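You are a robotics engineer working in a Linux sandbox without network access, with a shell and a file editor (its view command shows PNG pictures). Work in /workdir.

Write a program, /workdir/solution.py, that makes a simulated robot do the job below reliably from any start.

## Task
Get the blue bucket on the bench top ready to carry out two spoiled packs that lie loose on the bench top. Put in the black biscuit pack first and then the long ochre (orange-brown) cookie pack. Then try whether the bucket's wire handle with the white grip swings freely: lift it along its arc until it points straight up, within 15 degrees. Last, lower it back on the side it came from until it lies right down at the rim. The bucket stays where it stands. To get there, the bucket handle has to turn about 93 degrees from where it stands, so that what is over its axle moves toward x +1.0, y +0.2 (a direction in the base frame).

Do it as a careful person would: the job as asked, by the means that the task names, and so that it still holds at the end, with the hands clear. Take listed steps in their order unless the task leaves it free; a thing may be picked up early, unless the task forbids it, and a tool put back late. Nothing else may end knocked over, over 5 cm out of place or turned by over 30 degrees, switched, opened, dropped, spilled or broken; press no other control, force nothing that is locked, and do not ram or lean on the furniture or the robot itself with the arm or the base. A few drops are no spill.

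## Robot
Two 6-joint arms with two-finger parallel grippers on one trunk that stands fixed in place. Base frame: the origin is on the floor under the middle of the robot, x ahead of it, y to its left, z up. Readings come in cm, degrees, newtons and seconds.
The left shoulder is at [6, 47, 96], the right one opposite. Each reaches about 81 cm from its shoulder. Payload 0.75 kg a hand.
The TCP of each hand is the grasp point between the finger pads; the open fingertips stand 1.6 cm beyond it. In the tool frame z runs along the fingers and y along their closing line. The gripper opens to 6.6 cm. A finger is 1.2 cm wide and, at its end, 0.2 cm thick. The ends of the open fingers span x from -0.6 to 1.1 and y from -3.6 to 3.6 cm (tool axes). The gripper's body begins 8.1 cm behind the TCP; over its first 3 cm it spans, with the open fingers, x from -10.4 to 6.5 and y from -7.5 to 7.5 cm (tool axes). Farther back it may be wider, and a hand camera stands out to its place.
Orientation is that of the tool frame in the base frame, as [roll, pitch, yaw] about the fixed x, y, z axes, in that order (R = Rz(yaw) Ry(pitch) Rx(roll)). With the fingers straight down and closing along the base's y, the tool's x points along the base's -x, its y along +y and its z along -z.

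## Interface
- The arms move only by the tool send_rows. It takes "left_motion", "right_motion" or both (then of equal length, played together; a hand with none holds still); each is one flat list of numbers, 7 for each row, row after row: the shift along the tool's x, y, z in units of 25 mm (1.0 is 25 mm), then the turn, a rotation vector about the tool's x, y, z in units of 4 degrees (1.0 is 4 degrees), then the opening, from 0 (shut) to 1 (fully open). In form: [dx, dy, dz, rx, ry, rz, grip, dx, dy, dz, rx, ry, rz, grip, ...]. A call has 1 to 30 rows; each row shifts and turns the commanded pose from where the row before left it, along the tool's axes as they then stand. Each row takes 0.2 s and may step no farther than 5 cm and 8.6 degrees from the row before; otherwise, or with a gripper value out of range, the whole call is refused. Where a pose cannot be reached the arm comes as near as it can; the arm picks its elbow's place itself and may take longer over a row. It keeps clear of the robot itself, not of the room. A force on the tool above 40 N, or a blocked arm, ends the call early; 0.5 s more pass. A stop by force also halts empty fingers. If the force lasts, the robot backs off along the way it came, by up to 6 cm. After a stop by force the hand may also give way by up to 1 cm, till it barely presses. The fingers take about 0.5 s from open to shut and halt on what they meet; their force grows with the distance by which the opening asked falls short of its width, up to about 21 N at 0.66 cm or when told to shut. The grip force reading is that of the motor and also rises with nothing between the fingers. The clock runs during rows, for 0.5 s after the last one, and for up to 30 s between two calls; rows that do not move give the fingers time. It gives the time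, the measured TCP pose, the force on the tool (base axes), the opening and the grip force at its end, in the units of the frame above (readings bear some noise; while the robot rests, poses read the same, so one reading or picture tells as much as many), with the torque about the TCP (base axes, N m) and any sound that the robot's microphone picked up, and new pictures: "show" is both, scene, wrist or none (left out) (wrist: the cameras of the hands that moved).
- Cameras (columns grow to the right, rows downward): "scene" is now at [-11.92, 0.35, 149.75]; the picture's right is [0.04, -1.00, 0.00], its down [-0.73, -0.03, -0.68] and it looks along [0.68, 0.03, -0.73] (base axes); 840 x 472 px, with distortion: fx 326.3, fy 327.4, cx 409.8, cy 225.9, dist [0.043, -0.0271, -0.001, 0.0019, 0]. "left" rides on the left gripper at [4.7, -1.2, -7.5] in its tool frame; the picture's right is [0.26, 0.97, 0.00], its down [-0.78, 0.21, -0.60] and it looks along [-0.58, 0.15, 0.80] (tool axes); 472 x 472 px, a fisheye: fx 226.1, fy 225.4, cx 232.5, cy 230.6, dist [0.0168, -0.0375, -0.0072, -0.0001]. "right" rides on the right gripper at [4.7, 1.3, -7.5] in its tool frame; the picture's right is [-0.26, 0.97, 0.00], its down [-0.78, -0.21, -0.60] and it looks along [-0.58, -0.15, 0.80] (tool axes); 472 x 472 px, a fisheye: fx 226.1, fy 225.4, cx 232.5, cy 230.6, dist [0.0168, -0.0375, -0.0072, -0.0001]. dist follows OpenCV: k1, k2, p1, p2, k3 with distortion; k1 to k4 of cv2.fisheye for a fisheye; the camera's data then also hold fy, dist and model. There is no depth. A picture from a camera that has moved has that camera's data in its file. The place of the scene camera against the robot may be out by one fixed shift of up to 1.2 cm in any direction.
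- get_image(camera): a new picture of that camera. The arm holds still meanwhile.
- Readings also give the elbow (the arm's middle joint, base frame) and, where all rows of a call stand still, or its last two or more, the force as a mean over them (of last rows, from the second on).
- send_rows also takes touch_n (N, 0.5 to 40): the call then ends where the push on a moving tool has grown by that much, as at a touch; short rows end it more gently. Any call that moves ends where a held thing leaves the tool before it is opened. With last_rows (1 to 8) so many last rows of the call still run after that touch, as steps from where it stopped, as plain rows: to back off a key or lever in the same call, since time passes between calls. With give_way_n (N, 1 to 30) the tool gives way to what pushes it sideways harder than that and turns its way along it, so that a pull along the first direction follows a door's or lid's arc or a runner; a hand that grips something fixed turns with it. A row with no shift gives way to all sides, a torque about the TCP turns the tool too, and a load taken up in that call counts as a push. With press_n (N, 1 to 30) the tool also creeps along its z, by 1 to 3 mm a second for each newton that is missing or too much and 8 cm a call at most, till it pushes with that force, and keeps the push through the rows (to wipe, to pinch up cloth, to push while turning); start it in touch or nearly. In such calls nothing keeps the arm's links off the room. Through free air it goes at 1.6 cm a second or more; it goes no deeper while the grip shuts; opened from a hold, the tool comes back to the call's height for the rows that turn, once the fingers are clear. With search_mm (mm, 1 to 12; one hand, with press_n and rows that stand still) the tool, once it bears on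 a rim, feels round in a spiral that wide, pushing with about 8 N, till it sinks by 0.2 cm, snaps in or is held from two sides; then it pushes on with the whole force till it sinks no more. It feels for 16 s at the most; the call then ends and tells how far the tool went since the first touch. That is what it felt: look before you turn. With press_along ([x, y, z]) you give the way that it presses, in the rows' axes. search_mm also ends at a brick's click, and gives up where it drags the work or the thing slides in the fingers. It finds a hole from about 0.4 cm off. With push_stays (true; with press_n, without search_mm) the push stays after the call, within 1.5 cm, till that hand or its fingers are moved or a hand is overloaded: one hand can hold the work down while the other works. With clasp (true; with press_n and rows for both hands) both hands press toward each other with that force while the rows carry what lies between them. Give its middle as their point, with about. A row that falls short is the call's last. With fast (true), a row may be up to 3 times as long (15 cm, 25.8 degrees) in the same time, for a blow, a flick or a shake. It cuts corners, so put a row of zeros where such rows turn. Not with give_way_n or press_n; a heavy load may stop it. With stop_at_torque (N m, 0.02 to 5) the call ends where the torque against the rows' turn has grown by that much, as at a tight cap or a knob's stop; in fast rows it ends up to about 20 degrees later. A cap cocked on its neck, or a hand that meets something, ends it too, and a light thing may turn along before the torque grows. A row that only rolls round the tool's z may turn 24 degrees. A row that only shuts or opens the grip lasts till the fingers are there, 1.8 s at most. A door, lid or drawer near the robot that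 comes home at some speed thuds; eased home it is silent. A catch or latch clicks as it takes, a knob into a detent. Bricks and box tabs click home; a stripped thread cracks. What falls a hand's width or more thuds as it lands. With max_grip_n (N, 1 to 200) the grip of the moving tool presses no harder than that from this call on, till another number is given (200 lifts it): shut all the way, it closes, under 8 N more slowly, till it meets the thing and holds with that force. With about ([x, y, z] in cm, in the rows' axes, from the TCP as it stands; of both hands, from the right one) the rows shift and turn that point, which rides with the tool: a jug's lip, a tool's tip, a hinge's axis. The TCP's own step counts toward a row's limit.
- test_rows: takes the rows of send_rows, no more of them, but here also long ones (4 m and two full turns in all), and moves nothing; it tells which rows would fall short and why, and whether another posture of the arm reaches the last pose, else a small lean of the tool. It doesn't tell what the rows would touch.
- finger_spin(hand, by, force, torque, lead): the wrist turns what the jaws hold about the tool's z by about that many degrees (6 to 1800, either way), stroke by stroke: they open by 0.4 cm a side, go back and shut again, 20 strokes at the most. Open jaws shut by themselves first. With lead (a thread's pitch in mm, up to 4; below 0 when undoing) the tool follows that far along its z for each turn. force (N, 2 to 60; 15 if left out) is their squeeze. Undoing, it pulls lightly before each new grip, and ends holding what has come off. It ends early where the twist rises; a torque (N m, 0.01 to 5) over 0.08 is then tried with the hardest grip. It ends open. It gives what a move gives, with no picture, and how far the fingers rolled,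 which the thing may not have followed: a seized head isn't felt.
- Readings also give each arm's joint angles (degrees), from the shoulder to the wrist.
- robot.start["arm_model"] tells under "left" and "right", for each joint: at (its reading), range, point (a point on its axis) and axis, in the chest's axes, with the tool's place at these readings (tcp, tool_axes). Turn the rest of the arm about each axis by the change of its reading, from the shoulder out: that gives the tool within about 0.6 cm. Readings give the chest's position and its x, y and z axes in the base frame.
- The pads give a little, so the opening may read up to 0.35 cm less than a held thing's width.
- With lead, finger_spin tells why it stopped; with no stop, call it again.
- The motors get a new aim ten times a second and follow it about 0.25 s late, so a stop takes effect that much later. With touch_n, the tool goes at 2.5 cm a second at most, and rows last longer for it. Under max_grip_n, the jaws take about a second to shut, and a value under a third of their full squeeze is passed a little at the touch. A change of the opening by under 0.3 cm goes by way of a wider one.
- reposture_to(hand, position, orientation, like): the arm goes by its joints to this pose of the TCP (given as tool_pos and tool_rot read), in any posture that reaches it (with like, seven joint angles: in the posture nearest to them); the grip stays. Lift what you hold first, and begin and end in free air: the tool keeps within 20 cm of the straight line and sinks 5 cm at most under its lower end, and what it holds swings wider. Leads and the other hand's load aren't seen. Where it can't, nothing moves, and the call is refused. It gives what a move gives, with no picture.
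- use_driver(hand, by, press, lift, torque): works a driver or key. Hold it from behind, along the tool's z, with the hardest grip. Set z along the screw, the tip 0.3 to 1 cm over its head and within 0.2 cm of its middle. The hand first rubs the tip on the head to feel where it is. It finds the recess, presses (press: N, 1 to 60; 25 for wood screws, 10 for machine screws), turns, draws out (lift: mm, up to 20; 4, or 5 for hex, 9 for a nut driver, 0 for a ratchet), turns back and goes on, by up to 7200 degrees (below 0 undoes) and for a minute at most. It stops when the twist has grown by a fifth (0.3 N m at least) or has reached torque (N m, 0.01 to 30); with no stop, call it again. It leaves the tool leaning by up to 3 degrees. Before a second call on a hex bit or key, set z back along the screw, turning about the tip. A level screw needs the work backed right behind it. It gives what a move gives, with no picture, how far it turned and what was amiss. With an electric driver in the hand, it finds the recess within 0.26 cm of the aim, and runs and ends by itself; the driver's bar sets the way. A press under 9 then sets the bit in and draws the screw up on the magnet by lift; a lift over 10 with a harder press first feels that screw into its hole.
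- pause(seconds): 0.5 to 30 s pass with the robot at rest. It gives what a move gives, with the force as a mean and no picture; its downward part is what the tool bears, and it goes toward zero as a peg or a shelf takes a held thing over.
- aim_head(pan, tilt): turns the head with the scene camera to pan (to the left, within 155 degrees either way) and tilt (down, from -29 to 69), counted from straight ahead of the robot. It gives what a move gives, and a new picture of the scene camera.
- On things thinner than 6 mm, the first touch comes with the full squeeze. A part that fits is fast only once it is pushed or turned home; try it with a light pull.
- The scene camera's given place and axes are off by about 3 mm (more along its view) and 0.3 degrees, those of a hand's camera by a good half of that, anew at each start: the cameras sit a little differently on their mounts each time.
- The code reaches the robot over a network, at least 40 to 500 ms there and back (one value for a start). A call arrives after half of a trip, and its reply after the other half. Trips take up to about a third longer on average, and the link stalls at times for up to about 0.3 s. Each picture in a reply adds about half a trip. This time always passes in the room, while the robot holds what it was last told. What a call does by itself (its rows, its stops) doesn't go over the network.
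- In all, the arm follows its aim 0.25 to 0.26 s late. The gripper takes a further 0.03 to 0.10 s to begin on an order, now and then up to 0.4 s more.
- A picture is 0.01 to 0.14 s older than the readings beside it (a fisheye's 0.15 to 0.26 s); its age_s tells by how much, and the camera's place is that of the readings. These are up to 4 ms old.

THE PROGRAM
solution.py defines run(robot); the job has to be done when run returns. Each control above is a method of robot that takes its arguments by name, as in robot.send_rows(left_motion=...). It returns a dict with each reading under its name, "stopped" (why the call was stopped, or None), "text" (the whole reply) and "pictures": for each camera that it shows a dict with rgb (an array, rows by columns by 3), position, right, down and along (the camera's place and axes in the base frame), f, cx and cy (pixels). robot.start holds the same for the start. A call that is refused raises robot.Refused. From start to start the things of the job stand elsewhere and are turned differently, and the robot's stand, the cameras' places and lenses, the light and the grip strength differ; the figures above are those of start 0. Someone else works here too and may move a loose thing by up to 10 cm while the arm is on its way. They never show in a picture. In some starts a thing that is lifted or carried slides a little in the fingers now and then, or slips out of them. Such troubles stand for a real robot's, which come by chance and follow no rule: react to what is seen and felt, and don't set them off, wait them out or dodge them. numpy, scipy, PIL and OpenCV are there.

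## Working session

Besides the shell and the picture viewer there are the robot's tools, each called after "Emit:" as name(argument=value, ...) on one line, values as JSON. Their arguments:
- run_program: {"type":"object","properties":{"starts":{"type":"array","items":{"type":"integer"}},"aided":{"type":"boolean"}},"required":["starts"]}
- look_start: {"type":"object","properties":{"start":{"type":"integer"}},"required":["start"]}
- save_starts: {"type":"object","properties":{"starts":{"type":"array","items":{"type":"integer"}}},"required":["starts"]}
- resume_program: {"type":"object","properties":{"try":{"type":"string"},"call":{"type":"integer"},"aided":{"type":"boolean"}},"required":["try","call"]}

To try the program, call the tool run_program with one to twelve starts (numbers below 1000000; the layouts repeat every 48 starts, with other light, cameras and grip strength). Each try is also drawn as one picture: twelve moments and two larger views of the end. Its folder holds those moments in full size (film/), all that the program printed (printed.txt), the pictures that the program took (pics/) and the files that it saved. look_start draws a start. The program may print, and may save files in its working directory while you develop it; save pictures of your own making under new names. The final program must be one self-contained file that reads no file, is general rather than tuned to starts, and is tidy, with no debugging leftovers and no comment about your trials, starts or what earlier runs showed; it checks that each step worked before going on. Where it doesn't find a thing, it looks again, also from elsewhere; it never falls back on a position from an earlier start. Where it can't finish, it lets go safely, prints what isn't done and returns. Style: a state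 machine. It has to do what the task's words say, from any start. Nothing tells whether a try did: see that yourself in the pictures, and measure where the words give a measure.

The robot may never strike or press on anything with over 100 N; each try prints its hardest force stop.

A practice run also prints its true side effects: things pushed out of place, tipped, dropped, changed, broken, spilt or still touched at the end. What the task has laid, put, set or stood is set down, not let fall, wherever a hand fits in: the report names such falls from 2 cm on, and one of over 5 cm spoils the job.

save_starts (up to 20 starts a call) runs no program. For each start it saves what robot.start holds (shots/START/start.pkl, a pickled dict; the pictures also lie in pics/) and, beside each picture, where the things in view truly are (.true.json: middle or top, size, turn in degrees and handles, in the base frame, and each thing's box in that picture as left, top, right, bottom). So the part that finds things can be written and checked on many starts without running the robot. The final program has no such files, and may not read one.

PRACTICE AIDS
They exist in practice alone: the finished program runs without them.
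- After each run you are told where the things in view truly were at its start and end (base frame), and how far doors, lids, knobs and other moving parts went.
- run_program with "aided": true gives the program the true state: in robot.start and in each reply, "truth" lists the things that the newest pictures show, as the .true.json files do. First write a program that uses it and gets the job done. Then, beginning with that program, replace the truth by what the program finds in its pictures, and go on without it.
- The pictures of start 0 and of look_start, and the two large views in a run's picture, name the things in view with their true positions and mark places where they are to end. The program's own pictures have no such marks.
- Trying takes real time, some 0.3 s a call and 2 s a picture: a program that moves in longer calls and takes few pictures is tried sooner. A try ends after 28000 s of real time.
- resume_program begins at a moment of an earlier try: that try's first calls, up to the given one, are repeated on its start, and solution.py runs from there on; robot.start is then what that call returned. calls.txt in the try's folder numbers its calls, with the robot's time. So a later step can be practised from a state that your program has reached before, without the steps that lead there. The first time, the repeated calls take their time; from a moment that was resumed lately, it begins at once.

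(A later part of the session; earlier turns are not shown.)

```bash
cd /workdir; cat dev/src/30_see* dev/src/35_survey* dev/src/37_find*
```

```text
# ---------------------------------------------------------------- pictures

def disc(radius):
    return cv2.getStructuringElement(cv2.MORPH_ELLIPSE, (2 * radius + 1, 2 * radius + 1))


def sample(image, pixels):
    coordinates = [pixels[..., 1], pixels[..., 0]]
    if image.ndim == 2:
        return map_coordinates(image, coordinates, order=1, mode="nearest")
    return np.stack([map_coordinates(image[..., k], coordinates, order=1, mode="nearest") for k in range(3)], -1)


def fingers_in_picture(cam, opening):
    """The pixels of a hand's camera, given in the tool frame, that show the gripper or lie outside the lens."""
    rows, columns = np.indices(cam["rgb"].shape[:2])
    hidden = (np.hypot(rows - cam["cy"], columns - cam["cx"]) > 0.98 * cam["f"]).astype(np.uint8)
    finger = finger_points(opening)[:len(FINGER_SHAPE)]
    edges = between(finger[:, None], finger[None], 7).reshape(-1, 3)
    for part in (edges, edges * [1, -1, 1]):
        for depth in np.arange(-6.0, 1.0):
            piece = part[(part[:, 2] >= depth - 0.1) & (part[:, 2] <= depth + 1.7)]
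            cv2.fillConvexPoly(hidden, cv2.convexHull(project(cam, piece).astype(np.int32)), 1)
    hidden[sight_lines(cam, np.dstack([columns, rows]))[..., 2] < 0.08] = 1
    return cv2.dilate(hidden, disc(5)) > 0


@dataclass(frozen=True, eq=False)
class View:
    """A picture with its colours scaled so that the bench is white (1), and the pixels that show no scene.

    A hand's view also has the arm's posture as it was read, and its camera is given in the tool frame.
    """
    name: str
    cam: dict
    colour: np.ndarray
    hidden: np.ndarray
    posture: np.ndarray = None

    @classmethod
    def of(cls, name, cam, hidden, posture=None):
        rgb = cv2.GaussianBlur(cam["rgb"].astype(np.float32), (0, 0), 0.8)
        level = rgb.mean(-1)
        pale = (np.ptp(rgb, axis=-1) < 0.3 * level) & (level > 70) & (rgb.max(-1) < 245) & ~hidden
        white = 170.0
        if pale.sum() > 3000:
            white = np.median(rgb[pale] / level[pale][:, None], 0) * np.percentile(level[pale], 70)
        return cls(name, cam, rgb / np.float32(white), hidden, posture)

    @classmethod
    def of_scene(cls, cam):
        hidden = np.ones(cam["rgb"].shape[:2], bool)
        hidden[2:-2, 2:-2] = False
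        return cls.of("scene", cam, hidden)

    @classmethod
    def of_hand(cls, side, cam, posture, opening):
        pos, axes = tool_pose(side, posture)
        cam = placed(cam, (cam["position"] - pos) @ axes, axes.T)
        return cls.of(side, cam, fingers_in_picture(cam, opening), posture)

    def shows(self, pixels):
        return sample(self.hidden.astype(np.float32), pixels) == 0


def silhouette(cam, points):
    """The pixels whose sight lines meet the convex hull of the points, about."""
    local = (points - cam["position"]) @ camera_axes(cam).T
    depth = np.maximum(local[:, 2:], 0.2 * np.linalg.norm(local, axis=1, keepdims=True))
    hull = cv2.convexHull((local[:, :2] / depth).astype(np.float32))[:, 0]
    corners = unit(np.column_stack([hull, np.ones(len(hull))]))
    rays = between(corners, np.roll(corners, -1, 0), 12).reshape(-1, 3) @ camera_axes(cam)
    mask = np.zeros(cam["rgb"].shape[:2], np.uint8)
    return cv2.fillPoly(mask, [np.round(project(cam, cam["position"] + 50 * rays)).astype(np.int32)], 1)


def blobs_within(mask, region, least=25):
    """The blobs of a mask that lie mostly in a region."""
    count, labels = cv2.connectedComponents(mask.astype(np.uint8))
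    size, within = (np.bincount(labels.ravel(), w, count) for w in (None, (region > 0).ravel()))
    return (mask > 0) & ((size >= least) & (within > 0.6 * size))[labels]


def blue_mask(view):
    red, green, blue = np.moveaxis(view.colour, -1, 0)
    mask = (blue - red > 0.11 * (blue + red + 0.15)) & (blue > 1.1 * green) & ~view.hidden
    return cv2.morphologyEx(mask.astype(np.uint8), cv2.MORPH_OPEN, disc(1))


def tones(view):
    """For each pixel its lightness, how warm its colour is, and how far that lies from red towards yellow."""
    red, green, blue = np.moveaxis(view.colour, -1, 0)
    return view.colour.mean(-1), (red - blue) / (red + blue + 0.1), (green - blue) / (np.abs(red - blue) + 0.02)


def edge_rays(view, mask):
    """Sight lines along the outer edge of the blobs of a mask, where nothing hides that edge."""
    if mask.sum() < 500:
        return np.zeros((0, 3))
    mask = cv2.morphologyEx(mask.astype(np.uint8), cv2.MORPH_CLOSE, disc(4))
    contours = [c[:, 0] for c in cv2.findContours(mask, cv2.RETR_EXTERNAL, cv2.CHAIN_APPROX_NONE)[0]]
    pixels = np.vstack(contours)[::3].astype(float)
    outward = np.vstack([np.roll(c, -3, 0) - np.roll(c, 3, 0) for c in contours])[::3, ::-1] * [-1, 1]
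    outward = outward / (np.linalg.norm(outward, axis=1, keepdims=True) + 1e-9)
    across = sample(view.colour, pixels[:, None] + outward[:, None] * np.arange(-3, 3.1, 0.5)[:, None])
    inner, outer = across[:, :1], across[:, -1:]
    share = ((across - outer) * (inner - outer)).sum(-1) / (((inner - outer) ** 2).sum(-1) + 1e-6)
    edge = pixels + outward * np.clip(0.5 * np.clip(share, 0, 1).sum(1) - 3.1, -2, 2)[:, None]
    return sight_lines(view.cam, edge[view.shows(pixels + 3 * outward)])


def beyond(rays, points):
    """By what angle (radians) sight lines pass outside the convex hull of points, all seen from the origin."""
    middle = unit(points.mean(0))
    first = unit(np.cross(middle, np.eye(3)[np.abs(middle).argmin()]))
    flat = points @ np.array([first, np.cross(middle, first)]).T / np.maximum(points @ middle, 0.5)[:, None]
    corners = points[cv2.convexHull(flat.astype(np.float32), returnPoints=False)[:, 0]]
    return (rays @ unit(np.cross(np.roll(corners, -1, 0), corners)).T).max(1)


def bucket_parts(yaw):
    """Points on the bucket's tapered body, and on its rim with the spout, from the middle of its foot."""
    around = np.arange(0, 360, 4.0)
    out = heading(yaw + around)
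    rim = (13.29 + np.exp(-((around - 180) / 15.3) ** 2))[:, None] * out + 25.9 * UP
    bead = 0.66 * heading(np.array([-90, -45, 0, 30, 60, 90, 120]))
    return np.vstack([10.19 * out, 13.28 * out + 25.5 * UP]), np.vstack([rim + r * out + z * UP for r, z, _ in bead])


def in_sight(view, cam, bucket, points):
    """Whether points outside the bucket are in the picture and not behind the bucket."""
    back = unit(cam["position"] - points)[..., None, :] * np.arange(1.5, 32, 1.5)[:, None]
    return (bucket.outside(points[..., None, :] + back).min(-1) > 0.15) & view.shows(project(cam, points))


def handle_contrast(view, cam, bucket, lift):
    """How clearly (0 to 1) points along the handle stand out from both its sides, and which of them are in sight.

    The bucket's yaw or the lift may be an array of guesses.
    """
    along = np.arange(-88, 89, 4.0)
    on_grip = np.abs(along) < GRIP_SPAN
    shape = WIRE_RADIUS * heading(along)
    shape[on_grip, 0] = WIRE_RADIUS
    axes = bucket.handle_axes(lift)
    points = carried(shape, bucket.axle, axes)
    tangents = heading(90 + along * ~on_grip) @ inverse(axes)
    middle = project(cam, points)
    across = project(cam, points + 0.2 * unit(np.cross(tangents, points - cam["position"]))) / 0.2 - middle / 0.2
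    reach = np.where(on_grip, 1.2, 0.3)[:, None] + 1.5 / np.linalg.norm(across, axis=-1, keepdims=True)
    best = 0.0
    for shift in (-0.17, 0.0, 0.17):
        left, centre, right = (sample(view.colour, middle + across * (shift + k * reach)) for k in (-1, 0, 1))
        ridge = np.maximum(centre - np.maximum(left, right), np.minimum(left, right) - centre)
        best = np.maximum(best, ridge.max(-1))
    return np.clip(best / 0.2, 0, 1), in_sight(view, cam, bucket, points)


# ---------------------------------------------------------------- the bucket as the yardstick

class Survey:
    """A Kalman filter over the bucket's place and the errors of the cameras and joints.

    Each picture of the bucket's outline tells where its camera truly is. The bucket's turn is voted on apart.
    """
    FOOT, SCENE = slice(0, 2), slice(2, 8)
    JOINTS = {"left": slice(8, 16), "right": slice(22, 30)}
    MOUNT = {"left": slice(16, 22), "right": slice(30, 36)}
    ARM_SPREAD = [1.6, 1.4, 1.6, 4.0, 2.0, 2.5, 0.5, 0.6] + [0.15, 0.15, 0.2, 0.12, 0.12, 0.12]
    VIEW_SPREAD = np.repeat([0.07, 0.15], 3)
    YAWS = np.arange(0.0, 360.0)

    def __init__(self):
        self.state = np.zeros(36)
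        self.cov = np.diag(np.array([1, 1] + [0.7] * 3 + [0.25] * 3 + 2 * self.ARM_SPREAD) ** 2)
        self.votes = np.zeros(360)

    @property
    def bucket(self):
        return Bucket(np.append(self.state[self.FOOT], BENCH_Z), self.YAWS[self.votes.argmax()])

    def pose(self, view, state):
        """Where a view's camera truly is, and the rotation that takes its given axes into the base frame."""
        if view.name == "scene":
            error = state[self.SCENE]
            return view.cam["position"] + error[:3], from_rotvec(error[3:])
        error, q = state[self.MOUNT[view.name]], view.posture
        pos, axes = tool_pose(view.name, q + joint_errors(view.name, q, state[self.JOINTS[view.name]]))
        return pos + axes @ (view.cam["position"] + error[:3]), axes @ from_rotvec(error[3:])

    def camera(self, view):
        return placed(view.cam, *self.pose(view, self.state))

    def mount(self, side, shift):
        """Take the shift of a hand's camera as known, before any of its pictures."""
        index = np.arange(36)[self.MOUNT[side]][:3]
        self.state[index] = shift
        self.cov[index, index] = 0.07 ** 2

    def restart(self, view):
        """Forget the bucket's place, and start from the largest blue blob over the bench in a scene view."""
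        _, _, stats, middles = cv2.connectedComponentsWithStats(cv2.morphologyEx(blue_mask(view), cv2.MORPH_CLOSE, disc(2)))
        places = on_level(self.camera(view), middles[1:], BENCH_Z + 16)
        areas = stats[1:, cv2.CC_STAT_AREA] * (np.abs(places[:, 1]) < 50)
        if areas.max(initial=0) < 2000:
            return False
        self.state[self.FOOT] = places[areas.argmax(), :2]
        self.cov[self.FOOT, :] = self.cov[:, self.FOOT] = 0
        self.cov[self.FOOT, self.FOOT] = 16 * np.eye(2)
        self.votes[:] = 0
        return self.add(view)

    def loosen(self, by):
        """Allow for the bucket having been nudged."""
        self.cov[self.FOOT, self.FOOT] += by ** 2 * np.eye(2)

    def add(self, view, resting=True):
        """Take in a picture of the bucket; false if it doesn't show the bucket where that is thought to be."""
        rotation = self.pose(view, self.state)[1]

        def seen_from(state):
            p, r = self.pose(view, state)
            return np.concatenate([p - np.append(state[self.FOOT], BENCH_Z), to_rotvec(r @ rotation.T)])

        def camera(z):
            return placed(view.cam, bucket.foot + z[:3], from_rotvec(z[3:]) @ rotation)

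        def misses(z, parts):
            turned = rays @ (from_rotvec(z[3:]) @ rotation).T
            return np.minimum(*(beyond(turned, part - z[:3]) for part in parts)) * sharpness

        def residuals(w, parts, scale):
            r = misses(expected + root @ w, parts) / scale
            return np.concatenate([0.35 * np.sign(r) * np.sqrt(np.log1p(r * r)), w])

        z = expected = seen_from(self.state)
        slope = np.array([seen_from(self.state + 0.01 * step) - expected for step in np.eye(36)]).T / 0.01
        spread = slope @ self.cov @ slope.T + np.diag(self.VIEW_SPREAD ** 2)
        root, w, blue, bucket = np.linalg.cholesky(spread), np.zeros(6), blue_mask(view), self.bucket
        parts, votes = bucket_parts(bucket.yaw), 0.0
        sharpness = min(view.cam["f"], 10 * bucket.outside(bucket.foot + expected[:3]))
        for scale, margin in ((10.0, 25), (3.0, 8), (1.2, 6), (0.7, 6)):
            region = cv2.dilate(silhouette(camera(z), bucket.foot + np.vstack(parts)), disc(margin))
            rays = edge_rays(view, blobs_within(blue, region))
            if len(rays) < 70:
                return False
            fit = least_squares(residuals, w, args=(parts, scale), max_nfev=20)
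            w, z = fit.x, expected + root @ fit.x
            if scale == 1.2 and resting:
                spout = [np.log1p(misses(z, bucket_parts(yaw)) ** 2).sum() for yaw in self.YAWS[::4]]
                contrast, shown = handle_contrast(view, camera(z), replace(bucket, yaw=self.YAWS), REST_LIFT)
                votes = ((contrast - 0.35) * shown).sum(-1) - 0.2 * np.interp(self.YAWS, self.YAWS[::4], spout, period=360)
                parts = bucket_parts(self.YAWS[(self.votes + votes).argmax()])
        if (np.abs(misses(z, parts)) < 1.0).mean() < 0.55 or w @ w > 30:
            return False
        gain = self.cov @ slope.T @ np.linalg.inv(spread)
        self.state = self.state + gain @ (z - expected)
        self.cov = self.cov - gain @ (spread - root @ np.linalg.inv(fit.jac.T @ fit.jac) @ root.T) @ gain.T
        self.votes += votes
        return True


# ---------------------------------------------------------------- finding the other things

FINGERTIP_OUTLINE = np.array([(1.54, 4.47, -1.34), (0.85, 3.4, 1.66), (-0.04, 3.3, 1.66), (-0.72, 3.48, -0.34)])


def mount_shift(views):
    """How far a hand's camera sits from its given place, from where the open fingertips show in its pictures."""
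    light, cam = np.max([view.colour.mean(-1) for view in views], 0), views[0].cam

    def cost(shifts):
        total = 0.0
        for side in (1, -1):
            corners = FINGERTIP_OUTLINE * [1, side, 1]
            points = between(corners[:-1], corners[1:], 12)[:, 1:-1].reshape(-1, 3)
            ahead = points + 0.1 * np.repeat(np.diff(corners, axis=0), 10, 0)
            outward = unit(project(cam, ahead) - project(cam, points))[:, ::-1] * [-side, side]
            outer, inner = (sample(light, project(cam, points - shifts[:, None]) + k * outward) for k in (1.2, -1.2))
            total = total + ((inner - outer) / (inner + outer + 0.1)).mean(-1)
        return total

    return search(cost, np.zeros(3), 0.22, rounds=16, count=150)[0]


def find_carton(view, cam):
    """The middle of the carton's front foot: where there is cardboard above and bench around. Or None."""
    level, warmth, hue = tones(view)
    card = (warmth > 0.13) & (warmth < 0.38) & (hue > 0.33) & (level < 0.75)
    bench = (np.abs(warmth) < 0.09) & (level > 0.45)
    signs = (card.astype(np.float32) - bench) * ~view.hidden
    inner = np.vstack([box_edges((0, -11.5, 0.7), (0, 11.5, 10), 1.0), box_edges((1, 12.2, 1), (12, 12.2, 8), 1.5)])
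    outer = np.vstack([box_edges((-2.5, -13, 0), (-1, 13, 0), 1.0), box_edges((0, -13.6, 0), (0, -13, 5), 0.7),
                       box_edges((0, 13.3, 0), (12, 14.5, 0), 1.5)])
    feet = np.stack(np.meshgrid(np.arange(45, 85, 0.8), np.arange(-70, -15, 0.8), [BENCH_Z]), -1).reshape(-1, 1, 3)
    fit = sample(signs, project(cam, feet + inner)).mean(-1) - sample(signs, project(cam, feet + outer)).mean(-1)
    return feet[fit.argmax(), 0] if fit.max() > 0.8 else None


def pack_masks(kind, view, cam, world):
    """The pixels that show the pack's colour, and those that tell nothing: sheen, shadow, and what is not bench."""
    level, warmth, hue = tones(view)
    if kind is BLACK:
        grey = (warmth > -0.08) & (warmth < 0.18)
        core, likely, doubtful = grey & (level < 0.29) & (warmth < 0.14), grey & (level < 0.37), grey & (level < 0.47)
    else:
        orange = (hue > 0.33) & (hue < 0.8)
        core, likely, doubtful = (orange & (warmth > least) for least in (0.4, 0.22, 0.12))
    rows, columns = np.indices(level.shape)
    hidden = view.hidden | (world.on_bench(on_level(cam, np.dstack([columns, rows]), BENCH_Z)) < 1) & (kind is BLACK)
    near = (cv2.dilate((core & ~hidden).astype(np.uint8), disc(6 if view.name == "scene" else 14)) > 0) & ~hidden
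    mask = cv2.morphologyEx((likely & near).astype(np.uint8), cv2.MORPH_CLOSE, disc(3))
    return binary_fill_holes(cv2.morphologyEx(mask, cv2.MORPH_OPEN, disc(1))), doubtful & near | hidden


def covered(weights, cam, points):
    """The sum of the weights within the outline of the points, and the number of pixels there."""
    corners = cv2.convexHull(project(cam, points).astype(np.float32))[:, 0]
    low = np.clip(np.floor(corners.min(0)).astype(int), 0, np.array(weights.shape[::-1]) - 1)
    high = np.maximum(corners.max(0).astype(int), low) + 2
    patch = weights[low[1]:high[1], low[0]:high[0]]
    inside = np.zeros(patch.shape, np.uint8)
    cv2.fillConvexPoly(inside, np.round(16 * (corners - low)).astype(np.int32), 1, shift=4)
    return patch[inside > 0].sum(), cv2.contourArea(corners) + 1


def find_pack(kind, view, cam, world, before=None):
    """The pack as it rests on the open bench, or None. One that was seen before is sought near there, lying alike."""
    mask, neutral = pack_masks(kind, view, cam, world)
    _, labels, stats, middles = cv2.connectedComponentsWithStats(mask.astype(np.uint8))
    places = on_level(cam, middles, BENCH_Z + 3.5)
    ranges = np.linalg.norm(places - cam["position"], axis=1)
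    areas = stats[:, cv2.CC_STAT_AREA] * (ranges / cam["f"]) ** 2
    plausible = ((world.on_bench(places) > -1) & (replace(world, packs=()).clearance(places + 2.5 * UP) > -1)
                 & (areas > 20) & (areas < 500) & (places[:, 0] < world.carton[0] + 20) & (places[:, 1] < 68))
    bucket = silhouette(cam, world.bucket.foot + np.vstack(bucket_parts(0.0))) > 0
    was_flat, best, best_fit = before is not None and before.flat, None, 0.22
    for blob in np.flatnonzero(plausible[1:]) + 1:
        behind = np.linalg.norm((places[blob] - cam["position"])[:2]) > world.bucket.polar(cam["position"])[0]
        weights = np.where(mask, 1.0, (neutral | bucket & behind) - 1.0)
        scale = (ranges[blob] / cam["f"]) ** 2 / (kind.length * kind.width)
        for flat in (False, True):
            def cost(trials):
                return [-scale * covered(weights, cam, Pack.resting(kind, *t, flat).outline())[0] for t in trials]

            starts = [(*places[blob, :2], yaw) for yaw in range(0, 180, 15)]
            found, _ = search(cost, starts[np.argmin(cost(starts))], (1.2, 1.2, 10), rounds=12, count=48)
            pack = Pack.resting(kind, *found, flat)
            total, area = covered(weights, cam, pack.outline())
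            spilt = (labels == blob).sum() - covered(labels == blob, cam, pack.outline())[0]
            fit = (total - 0.5 * min(spilt, area)) / area - 0.1 * (flat != was_flat)
            if before is not None:
                fit -= 0.04 * short_of(11, np.linalg.norm(pack.centre - before.centre))
            if fit > best_fit:
                best, best_fit = pack, fit
    return best


def pack_share(pack, view, cam, world):
    """How much of what should be the pack in a picture has its colour."""
    mask, neutral = pack_masks(pack.kind, view, cam, world)
    return covered(mask, cam, pack.outline())[0] / (covered(mask | ~neutral, cam, pack.outline())[0] + 1)


def find_in_bucket(kind, view, cam, bucket):
    """The pack as it lies in the bucket, seen from over its mouth and taken to be flat on the floor; or None."""
    red, _, blue = np.moveaxis(cv2.GaussianBlur(view.colour, (0, 0), 1.3), -1, 0)
    rows, columns = np.nonzero(((red - blue) / (red + blue + 0.025) > (-0.14 if kind is BLACK else 0.35)) & ~view.hidden)
    pixels = np.column_stack([columns, rows])
    places, mouth = on_level(cam, pixels, FLOOR_Z + 5), on_level(cam, pixels, RIM_Z)
    places = places[(bucket.inside(places) > 0) & (bucket.inside(mouth) > 1.5)]
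    if len(places) * (np.linalg.norm(cam["position"] - bucket.foot - 5 * UP) / cam["f"]) ** 2 < 15:
        return None
    middle = places.mean(0)
    pack = Pack.resting(kind, *middle[:2], bearing(np.linalg.svd(places - middle, full_matrices=False)[2][0]), flat=True)
    return replace(pack, centre=pack.centre + (FLOOR_Z - BENCH_Z) * UP)


def bucket_tilt(view, cam, bucket):
    """By how many degrees the bucket is tipped over the edge of its foot, from its outline; 0 if that is hidden."""
    def misses(guess, scale):
        rotation = from_rotvec([*guess[2:], 0])
        foot = bucket.foot + [*guess[:2], FOOT_RADIUS * np.hypot(*rotation[2, :2])] - cam["position"]
        r = np.minimum(*(beyond(rays, foot + part @ rotation.T) for part in parts)) * cam["f"] / scale
        return np.concatenate([np.sign(r) * np.sqrt(np.log1p(r * r)), guess * [1, 1, 0.4, 0.4]])

    parts, found = bucket_parts(bucket.yaw), np.zeros(4)
    region = cv2.dilate(silhouette(cam, bucket.foot + np.vstack(parts)), disc(20))
    rays = edge_rays(view, blobs_within(blue_mask(view), region))
    for scale in (5.0, 2.0, 0.8) if len(rays) > 50 else ():
        found = least_squares(misses, found, args=(scale,), max_nfev=20).x
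    return np.hypot(*found[2:])
```

```bash
cd /workdir; cat dev/src/40_plan* dev/src/45_handle*
```

```text
# ---------------------------------------------------------------- planning

APPROACH, LEAST_GAP, SAFE_PRICE = 9.0, 1.0, 6.5
LEANS = np.arange(-30.0, 31.0, 10.0)


def search(cost, guess, spread, rounds=20, count=96):
    """The cheapest vector that a cloud of trials finds as it drifts and shrinks, and its cost."""
    rng = np.random.default_rng(0)
    best = mean = np.asarray(guess, float)
    cov = np.diag(np.broadcast_to(spread, mean.shape) ** 2.0)
    for _ in range(rounds):
        trials = rng.multivariate_normal(mean, cov, count, method="eigh")
        trials[0] = best
        costs = np.nan_to_num(cost(trials), nan=1e6)
        elite = trials[np.argsort(costs)[:count // 6]]
        cov = 0.4 * cov + 0.6 * (elite - mean).T @ (elite - mean) / len(elite)
        best, mean = elite[0], elite.mean(0)
    return best, costs.min()


def short_of(value, wanted):
    return np.maximum(wanted - value, 0)


def tightness(gap):
    """A cost that sets in gently at a gap of 2.5 cm and steeply at 1 cm."""
    return 0.6 * short_of(gap, 2.5) + 5 * short_of(gap, 1.0)


def hand_points(side, q, opening, held=None):
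    """Points on the fingers and on what they hold."""
    shape = finger_points(opening)
    return carried(shape if held is None else np.vstack([shape, held.outline()]), *tool_pose(side, q))


def self_gap(side, q):
    """How far the palm keeps from the arm's own forearm and shoulder."""
    forearm, _, _, tool = link_poses(side, q)
    palm = carried(PALM_SHAPE, *tool)
    along_arm = (palm - forearm[0][..., None, :]) @ forearm[1]
    to_forearm = np.hypot(np.hypot(along_arm[..., 0], along_arm[..., 1]), short_of(FOREARM, along_arm[..., 2])) - 4.0
    to_shoulder = np.linalg.norm((palm - SHOULDER[side])[..., :2], axis=-1) - 12.0
    return np.minimum(to_forearm, to_shoulder).min(-1)


def free_gap(world, side, q, opening=FULL_OPENING, held=None):
    """The least gap round the arm in the open. Only the fingers and their load may come down to the bench."""
    arm, hand = arm_points(side, q), hand_points(side, q, opening, held)
    gaps = (world.clearance(np.concatenate([arm, hand], -2)).min(-1), self_gap(side, q) + 2.0,
            arm[..., 2].min(-1) - BENCH_Z, joint_slack(q) * 5 + 4.0)
    return np.min(gaps, 0)


def bucket_gap(world, side, q, held=None):
    """The least gap round the arm as it reaches into the bucket. What it holds may brush the wall."""
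    arm, bucket = arm_points(side, q), world.bucket
    links, palm = arm[..., :-len(PALM_SHAPE), :], arm[..., -len(PALM_SHAPE):, :]
    fingers = hand_points(side, q, FULL_OPENING)
    over_rim = bucket.inside(links) + 3 * short_of(RIM_RADIUS + 1.5, bucket.polar(links)[0])
    gaps = [over_rim.min(-1), bucket.inside(palm).min(-1),
            bucket.inside(fingers).min(-1), fingers[..., 2].min(-1) - FLOOR_Z + 1.5,
            world.around(arm[..., ::3, :]).min(-1), self_gap(side, q) + 2.0, joint_slack(q) * 5 + 4.0]
    if held is not None:
        load = carried(held.outline(), *tool_pose(side, q))
        gaps.append((bucket.inside(load) + np.interp(load[..., 2], (FLOOR_Z + 8, RIM_Z - 4), (1.5, -0.8))).min(-1))
    return np.min(gaps, 0)


def straight(side, q, shift, count=6):
    """Postures that shift the tool along a straight line."""
    pos, axes = tool_pose(side, q)
    return joints_for(side, between(pos, pos + shift, count), axes[..., None, :, :])


def plan_transit(world, side, start, goal, opening=FULL_OPENING, held=None):
    """Postures that lead through the open from one posture to another, or None."""
    def gaps(path):
        low = hand_points(side, path, opening, held)[..., 2].min(-1) - BENCH_Z
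        return np.minimum(free_gap(world, side, path, opening, held), low)

    def through(via, count):
        first, second = between(start + 0 * via, via, count), between(via, goal + 0 * via, count)
        return np.concatenate([first, second[..., 1:, :]], -2)

    def cost(via):
        length = np.linalg.norm(via - start, axis=-1) + np.linalg.norm(via - goal, axis=-1)
        path = through(via, 9)
        lack = short_of(gaps(path), 4.0)
        return 3 * lack.max(-1) + lack.mean(-1) + overstrain(side, path) + 0.01 * length

    needed = min(gaps(np.array([start, goal])).min() - 0.4, 3.0)
    direct = between(start, goal, 40)
    if gaps(direct).min() >= needed and overstrain(side, direct) == 0:
        return np.array([start, goal])
    middle = (start + goal) / 2
    best = None
    for shoulder, elbow in (middle[1:3], (0.0, min(start[2], goal[2])), (-25.0, 75.0)):
        guess = np.concatenate([middle[:1], [shoulder, elbow], middle[3:]])
        via, _ = search(cost, guess, (15, 15, 15, 25, 20, 25), rounds=7, count=42)
        path = through(via, 30)
        merit = min(gaps(path).min(), needed) - 0.2 * overstrain(side, path)
        if best is None or merit > best[0]:
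            best = merit, path
        if merit >= needed - 0.1:
            break
    return best[1][::29] if gaps(best[1]).min() >= min(needed, 1.5) else None


@dataclass(frozen=True)
class Hold:
    """A way to take a standing pack across its thickness: how far from its middle, and how steeply the hand comes."""
    offset: float
    slope: float
    camera_down: bool = True

    def tool_pose(self, kind, places, lean=0.0):
        """For packs that stand at these places (x, y and the bearing of the end that is taken)."""
        places = np.asarray(places, float)
        axes = turn(2, places[..., 2]) @ turn(0, lean) @ turn(1, -90.0 - self.slope) @ turn(2, 180.0 * self.camera_down)
        return places * [1, 1, 0] + self.offset * heading(places[..., 2]) + kind.grasp_z * UP, axes

    def held(self, kind):
        return Pack.resting(kind, 0, 0, 0).seen_from(*self.tool_pose(kind, (0, 0, 0)))


HOLDS = (Hold(0, 90), Hold(1, 65), Hold(1.5, 45), Hold(2.5, 70), Hold(2.5, 70, False), Hold(3.5, 75, False),
         Hold(3.5, 75), Hold(4, 62), Hold(4.5, 50), Hold(5, 40))


def deepest_posture(world, side, held, under=None):
    """The posture in which to let go of a pack in the bucket, across a pack that lies there; and its cost.

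    That is how far its middle may then sink, and more where the pack stands steeply or the arm has little room.
    """
    def cost(q):
        pos, axes = tool_pose(side, q)
        load, length = carried(held.outline(), pos, axes), axes @ held.axes[:, 0]
        sinking = load[..., 2].mean(-1) - FLOOR_Z - held.kind.thickness / 2
        price = (5 * short_of(load[..., 2].min(-1), FLOOR_Z - 0.3) + 12 * short_of(0.64, np.abs(length[..., 2]))
                 + tightness(bucket_gap(world, side, q, held)) + 0.3 * short_of(q[..., 2], JOINT_LOW[2] + 4))
        if under is not None:
            across = np.abs(wrap(bearing(length) - under.yaw, 180))
            sinking = np.maximum(sinking - under.kind.thickness, 0.5 * sinking - 2) + 0.15 * short_of(across, 60)
            price += 5 * short_of(under.box.distance(load).min(-1), -0.6)
        return price + sinking

    toward = unit((world.bucket.foot - SHOULDER[side]) * [1, 1, 0])
    reach = min(np.linalg.norm((world.bucket.foot - SHOULDER[side])[:2]) - 6, 54)
    axes = turn(2, bearing(toward)) @ turn(1, 160.0)
    guess = joints_for(side, SHOULDER[side] + reach * toward + 24 * UP + HAND_LENGTH * axes[:, 2], axes)
    found = [search(cost, np.append(guess[:5], twist), (2, 4, 6, 8, 8, 25), rounds=30) for twist in (0, -110, 110)]
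    return min(found, key=lambda f: f[1])


def way_out(world, side, q, held):
    """Postures that draw the hand and its load out of the bucket. A stretched arm keeps straightening as it rises."""
    def lowest(p):
        return hand_points(side, p, FULL_OPENING, held)[..., 2].min(-1)

    def cost(p):
        last = path[-1]
        bending = short_of(last[2] - 0.3, p[..., 2]) * (friction_force(side, last) > 32)
        return (3 * short_of(lowest(p), lowest(last) + 2.0) + tightness(bucket_gap(world, side, p, held)) + bending
                + 0.01 * (((p - last) * (2, 1, 1, 1, 1, 0.6)) ** 2).sum(-1))

    path = [q]
    while lowest(path[-1]) < RIM_Z + 4:
        if len(path) > 30:
            raise Trouble("there is no way between the bucket's floor and its mouth")
        path.append(search(cost, path[-1], (1, 3, 4, 3, 4, 4), rounds=10, count=60)[0])


def grasp_paths(world, side, pos, axes):
    """Postures that come in to tool poses along the fingers, and that lift from there; and their least gap."""
    axes = axes[..., None, :, :]
    approach = joints_for(side, between(pos - APPROACH * axes[..., 0, :, 2], pos, 5), axes)
    lift = joints_for(side, between(pos, pos + 5 * UP, 3), axes)
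    both = np.concatenate([approach, lift], -2)
    good = followable(both)
    gap = np.full(good.shape, -9.0)
    if good.any():
        gap[good] = free_gap(world, side, both[good]).min(-1)
    return approach, lift, gap


@dataclass(frozen=True, eq=False)
class Move:
    """An arm, its hold on a pack, and the posture in which it lets go: in the bucket, or else on the bench."""
    side: str
    hold: Hold
    goal: np.ndarray
    price: float
    into_bucket: bool = True


def ways_into_bucket(world, kind, under):
    """The best move into the bucket for each arm and each hold, the cheapest first."""
    found = [(side, hold, *deepest_posture(world, side, hold.held(kind), under)) for side in SHOULDER for hold in HOLDS]
    return sorted((Move(side, hold, q, price + 0.12 * hold.offset) for side, hold, q, price in found), key=lambda m: m.price)


def grasps(world, side, hold, kind, places, leans=LEANS):
    """For a pack at each place, the approach with the best sideways lean, the lift, and their cost."""
    places = np.repeat(np.asarray(places, float)[:, None], len(leans), 1)
    approach, lift, gap = grasp_paths(world, side, *hold.tool_pose(kind, places, leans))
    twisted = 0.001 * np.abs(np.nan_to_num(approach[..., -1, 3:])).sum(-1)
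    strain = 0.3 * np.maximum(overstrain(side, approach), overstrain(side, lift))
    price = np.where(gap > LEAST_GAP, 1.5 * tightness(gap) + (leans / 24) ** 2 + twisted + strain, np.inf)
    best = np.arange(len(places)), price.argmin(1)
    return approach[best], lift[best], price[best]


def best_grasp(world, side, hold, pack):
    """The approach to the handier end of a standing pack, the lift, and their cost."""
    found = grasps(world, side, hold, pack.kind, [(*pack.centre[:2], pack.yaw + end) for end in (0, 180)])
    return tuple(part[found[2].argmin()] for part in found)


def plan_staging(world, pack, takers):
    """A move that stands the pack on a free part of the bench, from where one of these moves can take it; or None."""
    kind, (x, y, _) = pack.kind, world.bucket.foot
    places = np.random.default_rng(0).uniform((world.carton[0] + BENCH_FRONT, y - 35, 0), (x + 5, y + 35, 360), (6000, 3))
    points = carried(Pack.resting(kind, 0, 0, 0).outline(), places * [1, 1, 0], turn(2, places[:, 2]))
    farthest = np.max([np.linalg.norm((places - shoulder)[:, :2], axis=1) for shoulder in SHOULDER.values()], 0)
    places = places[(world.on_bench(points).min(-1) > 1) & (world.clearance(points).min(-1) > 2) & (farthest < 80)][:700]
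    if not len(places):
        return None
    onward = np.min([move.price + grasps(world, move.side, move.hold, kind, places, LEANS[1::2])[2] for move in takers], 0)
    best = np.argsort(onward)[:80]
    places, onward = np.vstack([places[best], places[best] + [0, 0, 180]]), np.tile(onward[best], 2)
    moves = []
    for side in SHOULDER:
        for hold in HOLDS:
            first = best_grasp(world, side, hold, pack)[2]
            if first < np.inf:
                approach, _, price = grasps(world, side, hold, kind, places, np.zeros(1))
                price += onward + 0.4 * first + 0.1 * hold.offset
                moves.append(Move(side, hold, approach[price.argmin(), -1], price.min(), into_bucket=False))
    return min((move for move in moves if move.price < np.inf), key=lambda move: move.price, default=None)


def choose_move(world, pack, ways, may_stage):
    """Straight into the bucket if the pack can be set down low enough that way, else to a better place; or None."""
    priced = [(move.price + best_grasp(world, move.side, move.hold, pack)[2], move) for move in ways]
    good = [move for move in ways if move.price <= max(SAFE_PRICE, ways[0].price + 0.6)]
    reachable = [move for price, move in sorted(priced, key=lambda p: p[0]) if price < np.inf]
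    direct = next((move for move in reachable if move in good), None)
    if direct is None and may_stage:
        direct = plan_staging(world, pack, good[:5])
    return direct or next(iter(reachable), None)


def overlook(world, side, target, height, guesses):
    """A posture, like one of the guesses, in which the hand's camera looks down on a place from about this height."""
    def cost(q, guess):
        pos, axes = tool_pose(side, q)
        eye = pos + apply(axes, (4.7, 0, -7.5))
        sight = apply(inverse(axes), unit(target - eye))
        aside = np.abs(np.degrees(np.arctan2(-sight[..., 0], sight[..., 2])) - 32)
        return (0.3 * np.abs(eye[..., 2] - target[2] - height) + 0.4 * np.linalg.norm((eye - target)[..., :2], axis=-1)
                + 0.3 * short_of(16, aside) + 30 * sight[..., 1] ** 2 + 0.01 * np.linalg.norm(q - guess, axis=-1)
                + 2 * tightness(free_gap(world, side, q) - 1.5))

    found = [search(lambda q: cost(q, guess), guess, (5, 12, 15, 15, 20, 30), rounds=14, count=60) for guess in guesses]
    return min(found, key=lambda f: f[1])[0]


def lookouts(world, side, target, count):
    """Postures, each far from the others, in which the hand points at a place from well clear of everything."""
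    q = np.random.default_rng(0).uniform([-85, -30, 30, -120, 20, -130], [85, 45, 130, 120, 112, 130], (60000, 6))
    pos, axes = tool_pose(side, q)
    reach = np.linalg.norm(target - pos, axis=1)
    aimed = ((target - pos) * axes[..., 2]).sum(1) > 0.97 * reach
    q = q[aimed & (reach > 25) & (reach < 40) & (pos[:, 2] > BENCH_Z + 15)]
    points = np.concatenate([arm_points(side, q), hand_points(side, q, FULL_OPENING)], -2)
    q = q[(world.clearance(points).min(-1) > 6) & (free_gap(world, side, q) > 3.5)]
    chosen = [HOME]
    while len(chosen) <= min(count, len(q)):
        apart = np.linalg.norm((q[:, None] - np.array(chosen)) * (3, 2, 2, 1, 1.5, 0.7), axis=-1).min(1)
        chosen.append(q[apart.argmax()])
    return sorted(chosen[1:], key=lambda p: p[5])


# ---------------------------------------------------------------- planning the handle's swing

TOP_LIFT, WIRE_OPENING, CAGE_OPENING = 87.0, 1.7, 1.0
# How far the fingertips reach past the wire's middle as they pinch it at the rim, and how much farther above it.
BITE, CAGE_DEPTH = 0.36, 0.6
# Heights of the wire over the rim at which the hand stops and corrects itself while it passes there.
RIM_STEPS = np.array([-1.6, -0.8, 0.0, 0.8, 1.8])
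OVER_RIM = len(RIM_STEPS)


@dataclass(frozen=True, eq=False)
class Swing:
    """A way to pinch the wire with the very fingertips, which have to pass the rim, and to turn with it.

    Its shape: the place along the wire, the hand's slant to the wire, and its tilt at the rim and at the top.
    """
    side: str
    flip: int
    shape: np.ndarray

    def lifts(self):
        """The handle's angles at rest, at the steps past the rim and along its arc."""
        lever = WIRE_RADIUS * np.cos(np.radians(self.shape[..., :1]))
        low = np.degrees(np.arcsin(np.clip((RIM_Z + RIM_STEPS - AXLE_Z) / lever, -0.9, 0.9)))
        return np.concatenate([0 * lever + REST_LIFT, low, between(low[..., -1:], 0 * lever + TOP_LIFT, 8)[..., 1:, 0]], -1)

    def poses(self, bucket, bite=BITE):
        """The tool's poses at these lifts, with a corner of the fingertips this far past the wire's middle."""
        along, slant, first, last = np.moveaxis(self.shape[..., None, :], -1, 0)
        lift = self.lifts()
        tilt = first + (last - first) * (lift - REST_LIFT) / (TOP_LIFT - REST_LIFT)
        pads = bucket.handle_axes(lift) @ turn(2, along) @ turn(1, tilt)
        axes = pads @ turn(2, slant) @ np.array([[0, 0, -1], [-self.flip, 0, 0], [0, self.flip, 0]])
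        depth = bite - 0.5 * np.abs(np.sin(np.radians(slant)))
        tip = bucket.wire(along + 0 * lift, lift) - depth[..., None] * pads[..., 0]
        return tip - apply(axes, [0.4, 0, 1.6]), axes

    def outward(self, bucket, stage):
        """The direction in the handle's plane in which the wire lies from the middle of the axle."""
        return unit(bucket.wire(self.shape[0], self.lifts()[stage]) - bucket.axle)

    def postures(self, bucket, bite=BITE):
        """Those that come in round the resting wire, and those that hold it at each of its lifts."""
        pos, axes = self.poses(bucket, bite)
        out = heading(bucket.yaw + self.shape[..., 0])
        closing, fingers = axes[..., 0, :, 1], axes[..., 0, :, 2]
        away = unit(out - closing * (out * closing).sum(-1, keepdims=True) - fingers)
        approach = between(pos[..., 0, :] + 5 * away, pos[..., 0, :], 4)
        return joints_for(self.side, approach, axes[..., :1, :, :]), joints_for(self.side, pos, axes)

    def room(self, bucket):
        """How near to the bucket's axis the fingertips pass the rim."""
        pos, axes = self.poses(bucket)
        tips = finger_points(0.4)
        r, z = bucket.polar(carried(tips[tips[:, 2] > -1], pos[..., :6, :], axes[..., :6, :, :]))
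        return (r + short_of(RIM_Z, z) + short_of(z, RIM_Z - 1.5)).min((-1, -2))

    def gap(self, world, path):
        """The least gap round the arm in these postures, but for that between the fingertips and the bucket."""
        points, fingers = arm_points(self.side, path), hand_points(self.side, path, WIRE_OPENING)
        roots = fingers[..., finger_points(0)[:, 2] < -1, :]
        gaps = (world.clearance(points).min(-1), world.around(fingers[..., ::2, :]).min(-1),
                world.bucket.outside(roots).min(-1) + 1.5,
                self_gap(self.side, path) + 2.0, points[..., 2].min(-1) - BENCH_Z, joint_slack(path) * 0.5 + 1.5)
        return np.min(gaps, 0).min(-1)


def plan_swings(world):
    """Ways to swing the handle, the best first."""
    def cost(swing):
        approach, lifting = swing.postures(world.bucket)
        path = np.concatenate([approach[:, ::3], lifting[:, 5:]], -2)
        steps = np.nan_to_num(np.abs(np.diff(path, axis=-2)), nan=0).max((-1, -2))
        unreached, (along, slant, first, last) = np.isnan(path).any(-1).mean(-1), swing.shape.T
        awkward = (slant / 45) ** 4 + (first / 25) ** 4 + (last / 45) ** 4 + ((last - first) / 25) ** 2
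        place = short_of(abs(along), 27) + short_of(30, abs(along)) ** 2 / 300 + short_of(60, abs(along))
        gap = np.full(len(path), -3.0)
        if not unreached.all():
            gap[unreached == 0] = np.maximum(swing.gap(world, path[unreached == 0][:, [0, 1, 3, 5, 7, 9]]), -3)
        return (awkward + place + 0.05 * short_of(25, steps) + 30 * unreached + 0.3 * overstrain(swing.side, lifting)
                + 15 * short_of(swing.room(world.bucket), 14.14) + 0.2 * short_of(joint_slack(path).min(-1), 0)
                + 2 * tightness(gap - 0.5))

    def refined(swing, spread, rounds):
        shape, price = search(lambda shapes: cost(replace(swing, shape=shapes)), swing.shape, spread, rounds, 48)
        return price, replace(swing, shape=shape)

    spread = np.array([10, 35, 15, 20])
    rough = [refined(Swing(side, flip, np.array([along, 0, 0, 0])), spread, 7)
             for side in SHOULDER for along in (45, -45) for flip in (1, -1)]
    fine = [refined(swing, spread / 3, 10) for _, swing in sorted(rough, key=lambda f: f[0])[:4]]
    paths = [(swing, np.vstack(swing.postures(world.bucket))) for _, swing in sorted(fine, key=lambda f: f[0])]
    return [swing for swing, path in paths if followable(path) and swing.gap(world, path) > 0.5]
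```

```bash
cd /workdir; cat dev/src/50_arm*; cat dev/dbg.py
```

```text
# ---------------------------------------------------------------- moving the arms

STOP_LOW = np.array([-174.0, -100.0, 22.0, -174.0, 4.0, -174.0])
STOP_HIGH = np.array([174.0, 69.0, 175.0, 174.0, 125.0, 174.0])


class ForceStop(Trouble):
    """The robot ended a motion because of the force that it read."""


class Arm:
    """Takes an arm through true postures: it allows for the errors that the survey has found, and for friction."""

    def __init__(self, robot, side, survey):
        self.robot, self.side, self.survey = robot, side, survey
        self.read(robot.start)
        pos, angles = (np.round(robot.start[side + key]) for key in ("_tool_pos", "_tool_rot"))
        self.command = joints_for(side, pos, Rotation.from_euler("xyz", angles, degrees=True).as_matrix())
        self.sense, self.trim = np.zeros(6), np.zeros(6)
        self.opening = FULL_OPENING if self.width > FULL_OPENING - 0.3 else self.width

    def read(self, reply):
        pos = np.array(reply[self.side + "_tool_pos"], float)
        axes = Rotation.from_euler("xyz", reply[self.side + "_tool_rot"], degrees=True).as_matrix()
        wrist = pos - HAND_LENGTH * axes[:, 2] - SHOULDER[self.side]
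        self.reading = joints_for(self.side, pos - unit(wrist) * short_of(WRIST_REACH, np.linalg.norm(wrist)), axes)
        self.width = reply[self.side + "_grip_width"]
        self.squeeze = reply[self.side + "_finger_force"]
        self.reply = reply

    def errors(self, q):
        return joint_errors(self.side, q, self.survey.state[Survey.JOINTS[self.side]])

    @property
    def posture(self):
        return self.reading + self.errors(self.reading)

    @property
    def pose(self):
        return tool_pose(self.side, self.posture)

    def send(self, commands, openings, **options):
        """One row for each commanded posture."""
        pos, axes = tool_pose(self.side, np.vstack([self.command, commands]))
        rows = np.column_stack([apply(inverse(axes[:-1]), np.diff(pos, axis=0)) / 2.5,
                                to_rotvec(inverse(axes[:-1]) @ axes[1:]) / 4, openings / FULL_OPENING])
        try:
            reply = self.robot.send_rows(**{self.side + "_motion": rows.ravel().tolist()}, **options)
        except self.robot.Refused as refusal:
            raise Trouble(f"the {self.side} arm's rows were refused: {refusal}") from None
        self.read(reply)
        self.command = self.reading if reply["stopped"] else commands[-1]
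        if reply["stopped"]:
            raise (ForceStop if "force" in reply["stopped"] else Trouble)(f"the {self.side} arm was {reply['stopped']}")

    def follow(self, path, step=3.5):
        """Go through the postures. As the joints' friction alone can set off a stop, try once more, gently."""
        path = np.vstack([self.posture, path])
        try:
            self.drive(path[1:], step)
        except ForceStop:
            legs = np.linalg.norm(between(path[:-1], path[1:], 30) - self.posture, axis=-1).min(-1)
            self.drive(path[legs.argmin() + 1:], min(step, 1.0))

    def drive(self, path, step):
        """Send the rows that lead through the postures, by at most step cm and twice as many degrees a row."""
        corners, dense = np.vstack([self.posture, path]), [self.command]
        for a, b in zip(corners, corners[1:]):
            self.sense = np.where(np.abs(b - a) > 0.15, np.sign(b - a), self.sense)
            leg = between(a, b, int(np.abs(b - a).max()) + 2)[1:]
            leg = leg - self.errors(leg) + command_lead(self.side, leg, self.sense) + self.trim
            dense.append(np.clip(leg, STOP_LOW, STOP_HIGH))
        dense = np.vstack(dense)
        pos, axes = tool_pose(self.side, dense)
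        effort = np.max([np.linalg.norm(np.diff(pos, axis=0), axis=1), np.abs(np.diff(dense, axis=0)).max(1) / 2.5,
                         np.linalg.norm(to_rotvec(inverse(axes[:-1]) @ axes[1:]), axis=1) / 2], 0)
        way = np.concatenate([[0], np.cumsum(effort + 1e-6)])
        ease = np.ones(int(way[-1] / step) + 2)
        ease[[0, -1]] = 0.5
        marks = np.cumsum(ease) / ease.sum() * way[-1]
        commands = np.column_stack([np.interp(marks, way, joint) for joint in dense.T])
        for batch in np.array_split(commands, (len(commands) + 29) // 30):
            self.send(batch, np.full(len(batch), self.opening))
        if self.off(corners[-1]) > 4.5:
            self.command = self.reading
            raise Trouble(f"the {self.side} arm did not get where it was sent")

    def miss(self, q):
        return self.pose[0] - tool_pose(self.side, q)[0]

    def off(self, q):
        return np.linalg.norm(self.miss(q))

    def learn(self, q):
        """Lead the next commands by a share of what the joints have missed this posture by."""
        trim = self.trim + 0.7 * (q - self.posture)
        shift = np.linalg.norm(tool_pose(self.side, q + trim)[0] - tool_pose(self.side, q)[0])
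        self.trim = trim / max(1.0, shift / 1.5, np.abs(trim).max() / 5)

    def settle(self, q, exactly_along=None):
        """Correct the arm till it is close to a posture, and closer still along one direction."""
        for _ in range(4 if exactly_along is None else 10):
            if self.off(q) < 0.25 and (exactly_along is None or abs(self.miss(q) @ exactly_along) < 0.05):
                break
            self.learn(q)
            self.follow([q])

    def creep(self, path):
        """Go through close postures one by one, and learn from each."""
        for q in path:
            self.follow([q], 1.5)
            self.learn(q)

    def travel(self, world, goal, held=None, step=3.5):
        """Go through the open to a posture."""
        path = plan_transit(world, self.side, self.posture, goal, self.opening, held)
        if path is None:
            raise Trouble(f"there is no free way for the {self.side} arm")
        self.trim = np.zeros(6)
        self.follow(path[1:], step)

    def set_opening(self, opening, rows=2, **options):
        openings = np.linspace(self.opening, opening, rows + 1)[1:]
        self.opening = opening
        self.send(np.tile(self.command, (rows, 1)), openings, **options)

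    def shut(self, force):
        """Close the fingers, and tell the width of what they hold. A soft thing may pass for lost while it yields."""
        try:
            self.set_opening(0.0, max_grip_n=force)
        except Trouble:
            self.set_opening(0.0, max_grip_n=force)
        self.rest()
        return self.width

    def ease_open(self, opening):
        """Open so slowly that what is held slides down between the fingers."""
        self.opening = max(self.opening, self.width - 0.3)
        if opening > self.opening:
            self.set_opening(opening, rows=22)

    def rest(self):
        self.read(self.robot.pause(seconds=0.5))

    def look(self):
        """A view of the hand's camera, once the arm is at rest."""
        self.rest()
        picture = self.robot.get_image(camera=self.side)["pictures"][self.side]
        return View.of_hand(self.side, picture, self.reading, max(self.width, self.opening))


# ---- dev only: log states, readings and views
import builtins, pickle, time
np.set_printoptions(precision=2, suppress=True, linewidth=190)
_LOG = dict(views=[], reads=[])
def log(*a):
    with open('log.txt', 'a') as f: builtins.print(*a, file=f)
def print(*a):
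    builtins.print(*[str(x)[:110] for x in a]); log('>>', *a)
def _truth(J, tag):
    if 'truth' not in J.robot.start: return
    for cam in ('scene', J.arm.side):
        T = J.robot.get_image(camera=cam).get('truth', [])
        o = [(t['name'][:6], t.get('now') if 'handle' in t['name'] else (t.get('centre'), t.get('top_z'), t.get('yaw'))) for t in T if any(k in t['name'] for k in ('bucket', 'biscuit pack', 'cookie pack')) and t.get('centre', [0, 0, 0])[1] > -60]
        log('      TRUE', tag, cam, *o)
def _wrap_state(name):
    old = getattr(Job, name)
    def f(self):
        t0 = time.process_time(); global _J; _J = self
        try: return old(self)
        finally:
            A = self.arm; x = ''
            if name in ('locate', 'reach', 'seek') and self.pack is not None: x = (self.pack.centre[:2], int(self.pack.yaw), self.pack.flat)
            if name == 'choose' and self.move: x = (self.move.side, self.move.hold, round(float(self.move.price), 1), self.move.into_bucket)
            if name == 'check_bucket' and self.under: x = (self.under.centre[:2], int(self.under.yaw))
            if name == 'plan_swing' and self.swing: x = (self.swing.side, self.swing.flip, self.swing.shape.round(), self.world.bucket)
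            if name == 'calibrate': x = (self.survey.state[Survey.JOINTS[A.side]].round(1), self.survey.bucket)
            log(name, 't%.0f' % A.reply['t'], 'cpu%.0f' % (time.process_time() - t0), A.side[0], A.pose[0].round(1), 'w', A.width, x)
            pickle.dump(_LOG, open('dbg.pkl', 'wb'))
    f.__name__ = name; setattr(Job, name, f)
for _n in 'survey_bench calibrate locate seek choose reach grasp put_in set_down check_bucket plan_swing pinch pass_rim raise_handle lower_handle check_handle recover give_up stand_up'.split():
    if hasattr(Job, _n): _wrap_state(_n)
def _hook(owner, name, after):
    old = owner[name] if isinstance(owner, dict) else getattr(owner, name)
    def f(*a, **k):
        r = old(*a, **k); after(r, *a, **k); return r
    owner.__setitem__(name, f) if isinstance(owner, dict) else setattr(owner, name, f)
def _keep(tag, view, cam, **k):
    _LOG['views'].append(dict(tag=tag, name=view.name, cam=cam, opening=max(_J.arm.width, _J.arm.opening), raw=view.cam, posture=view.posture, bucket=(_J.survey.bucket.foot, _J.survey.bucket.yaw), carton=_J.world.carton if _J.world else None, **k))
def _p(p): return p and (p.kind.name[0], p.centre, p.axes)
_hook(globals(), 'pack_share', lambda r, p, v, c, w: (log('   share %.2f' % r), _keep('share', v, c, pack=_p(p), r=r)))
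_hook(globals(), 'find_pack', lambda r, k, v, c, w, b=None: (_keep('find', v, c, kind=k.name[0], pack=_p(r), before=_p(b)), v.name != 'scene' and log('   seen', r and (r.centre[:2], int(r.yaw), r.flat))))
_hook(globals(), 'find_in_bucket', lambda r, k, v, c, b: _keep('peer', v, c, pack=_p(r)))
_hook(Arm, 'shut', lambda r, A, f: log('   shut', r, A.squeeze, A.pose[0]))
_hook(Survey, 'add', lambda r, S, v, **k: r or log('   view rejected', v.name))
_hook(Arm, 'read', lambda r, A, d: (_LOG['reads'].append((A.side, d['t'], A.reading, getattr(A, 'command', None), d[A.side + '_wrist_force'], d.get('stopped'), A.width)), d.get('stopped') and log('   STOP', A.reading.round(), d['stopped'][:90]), d.get('sound') and log('   sound', d['t'], d['sound'])))
_hook(globals(), 'bucket_tilt', lambda r, *a: (r > 1.0 or _J.arm.off(_J.wire_posture(_J.stage)) > .55) and log('   stage', _J.stage, 'tilt %.1f' % r, 'err', _J.arm.miss(_J.wire_posture(_J.stage)), 'w', _J.arm.width, 'bite %.2f' % _J.bite))
_hook(Job, 'pinch_at', lambda r, J, s: log('   pinch_at', s, r, 'bite %.2f' % J.bite, 'out %.2f' % (J.arm.miss(J.wire_posture(s)) @ J.swing.outward(J.world.bucket, s))))
_ease = Arm.ease_open
def _ease_open(A, o):
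    log('   release at', A.pose[0], 'err', A.pose[0] - tool_pose(A.side, _J.move.goal)[0], 'w', A.width, 'planned COM', _J.held.moved_to(*A.pose).centre); _truth(_J, 'held'); _ease(A, o)
Arm.ease_open = _ease_open
```

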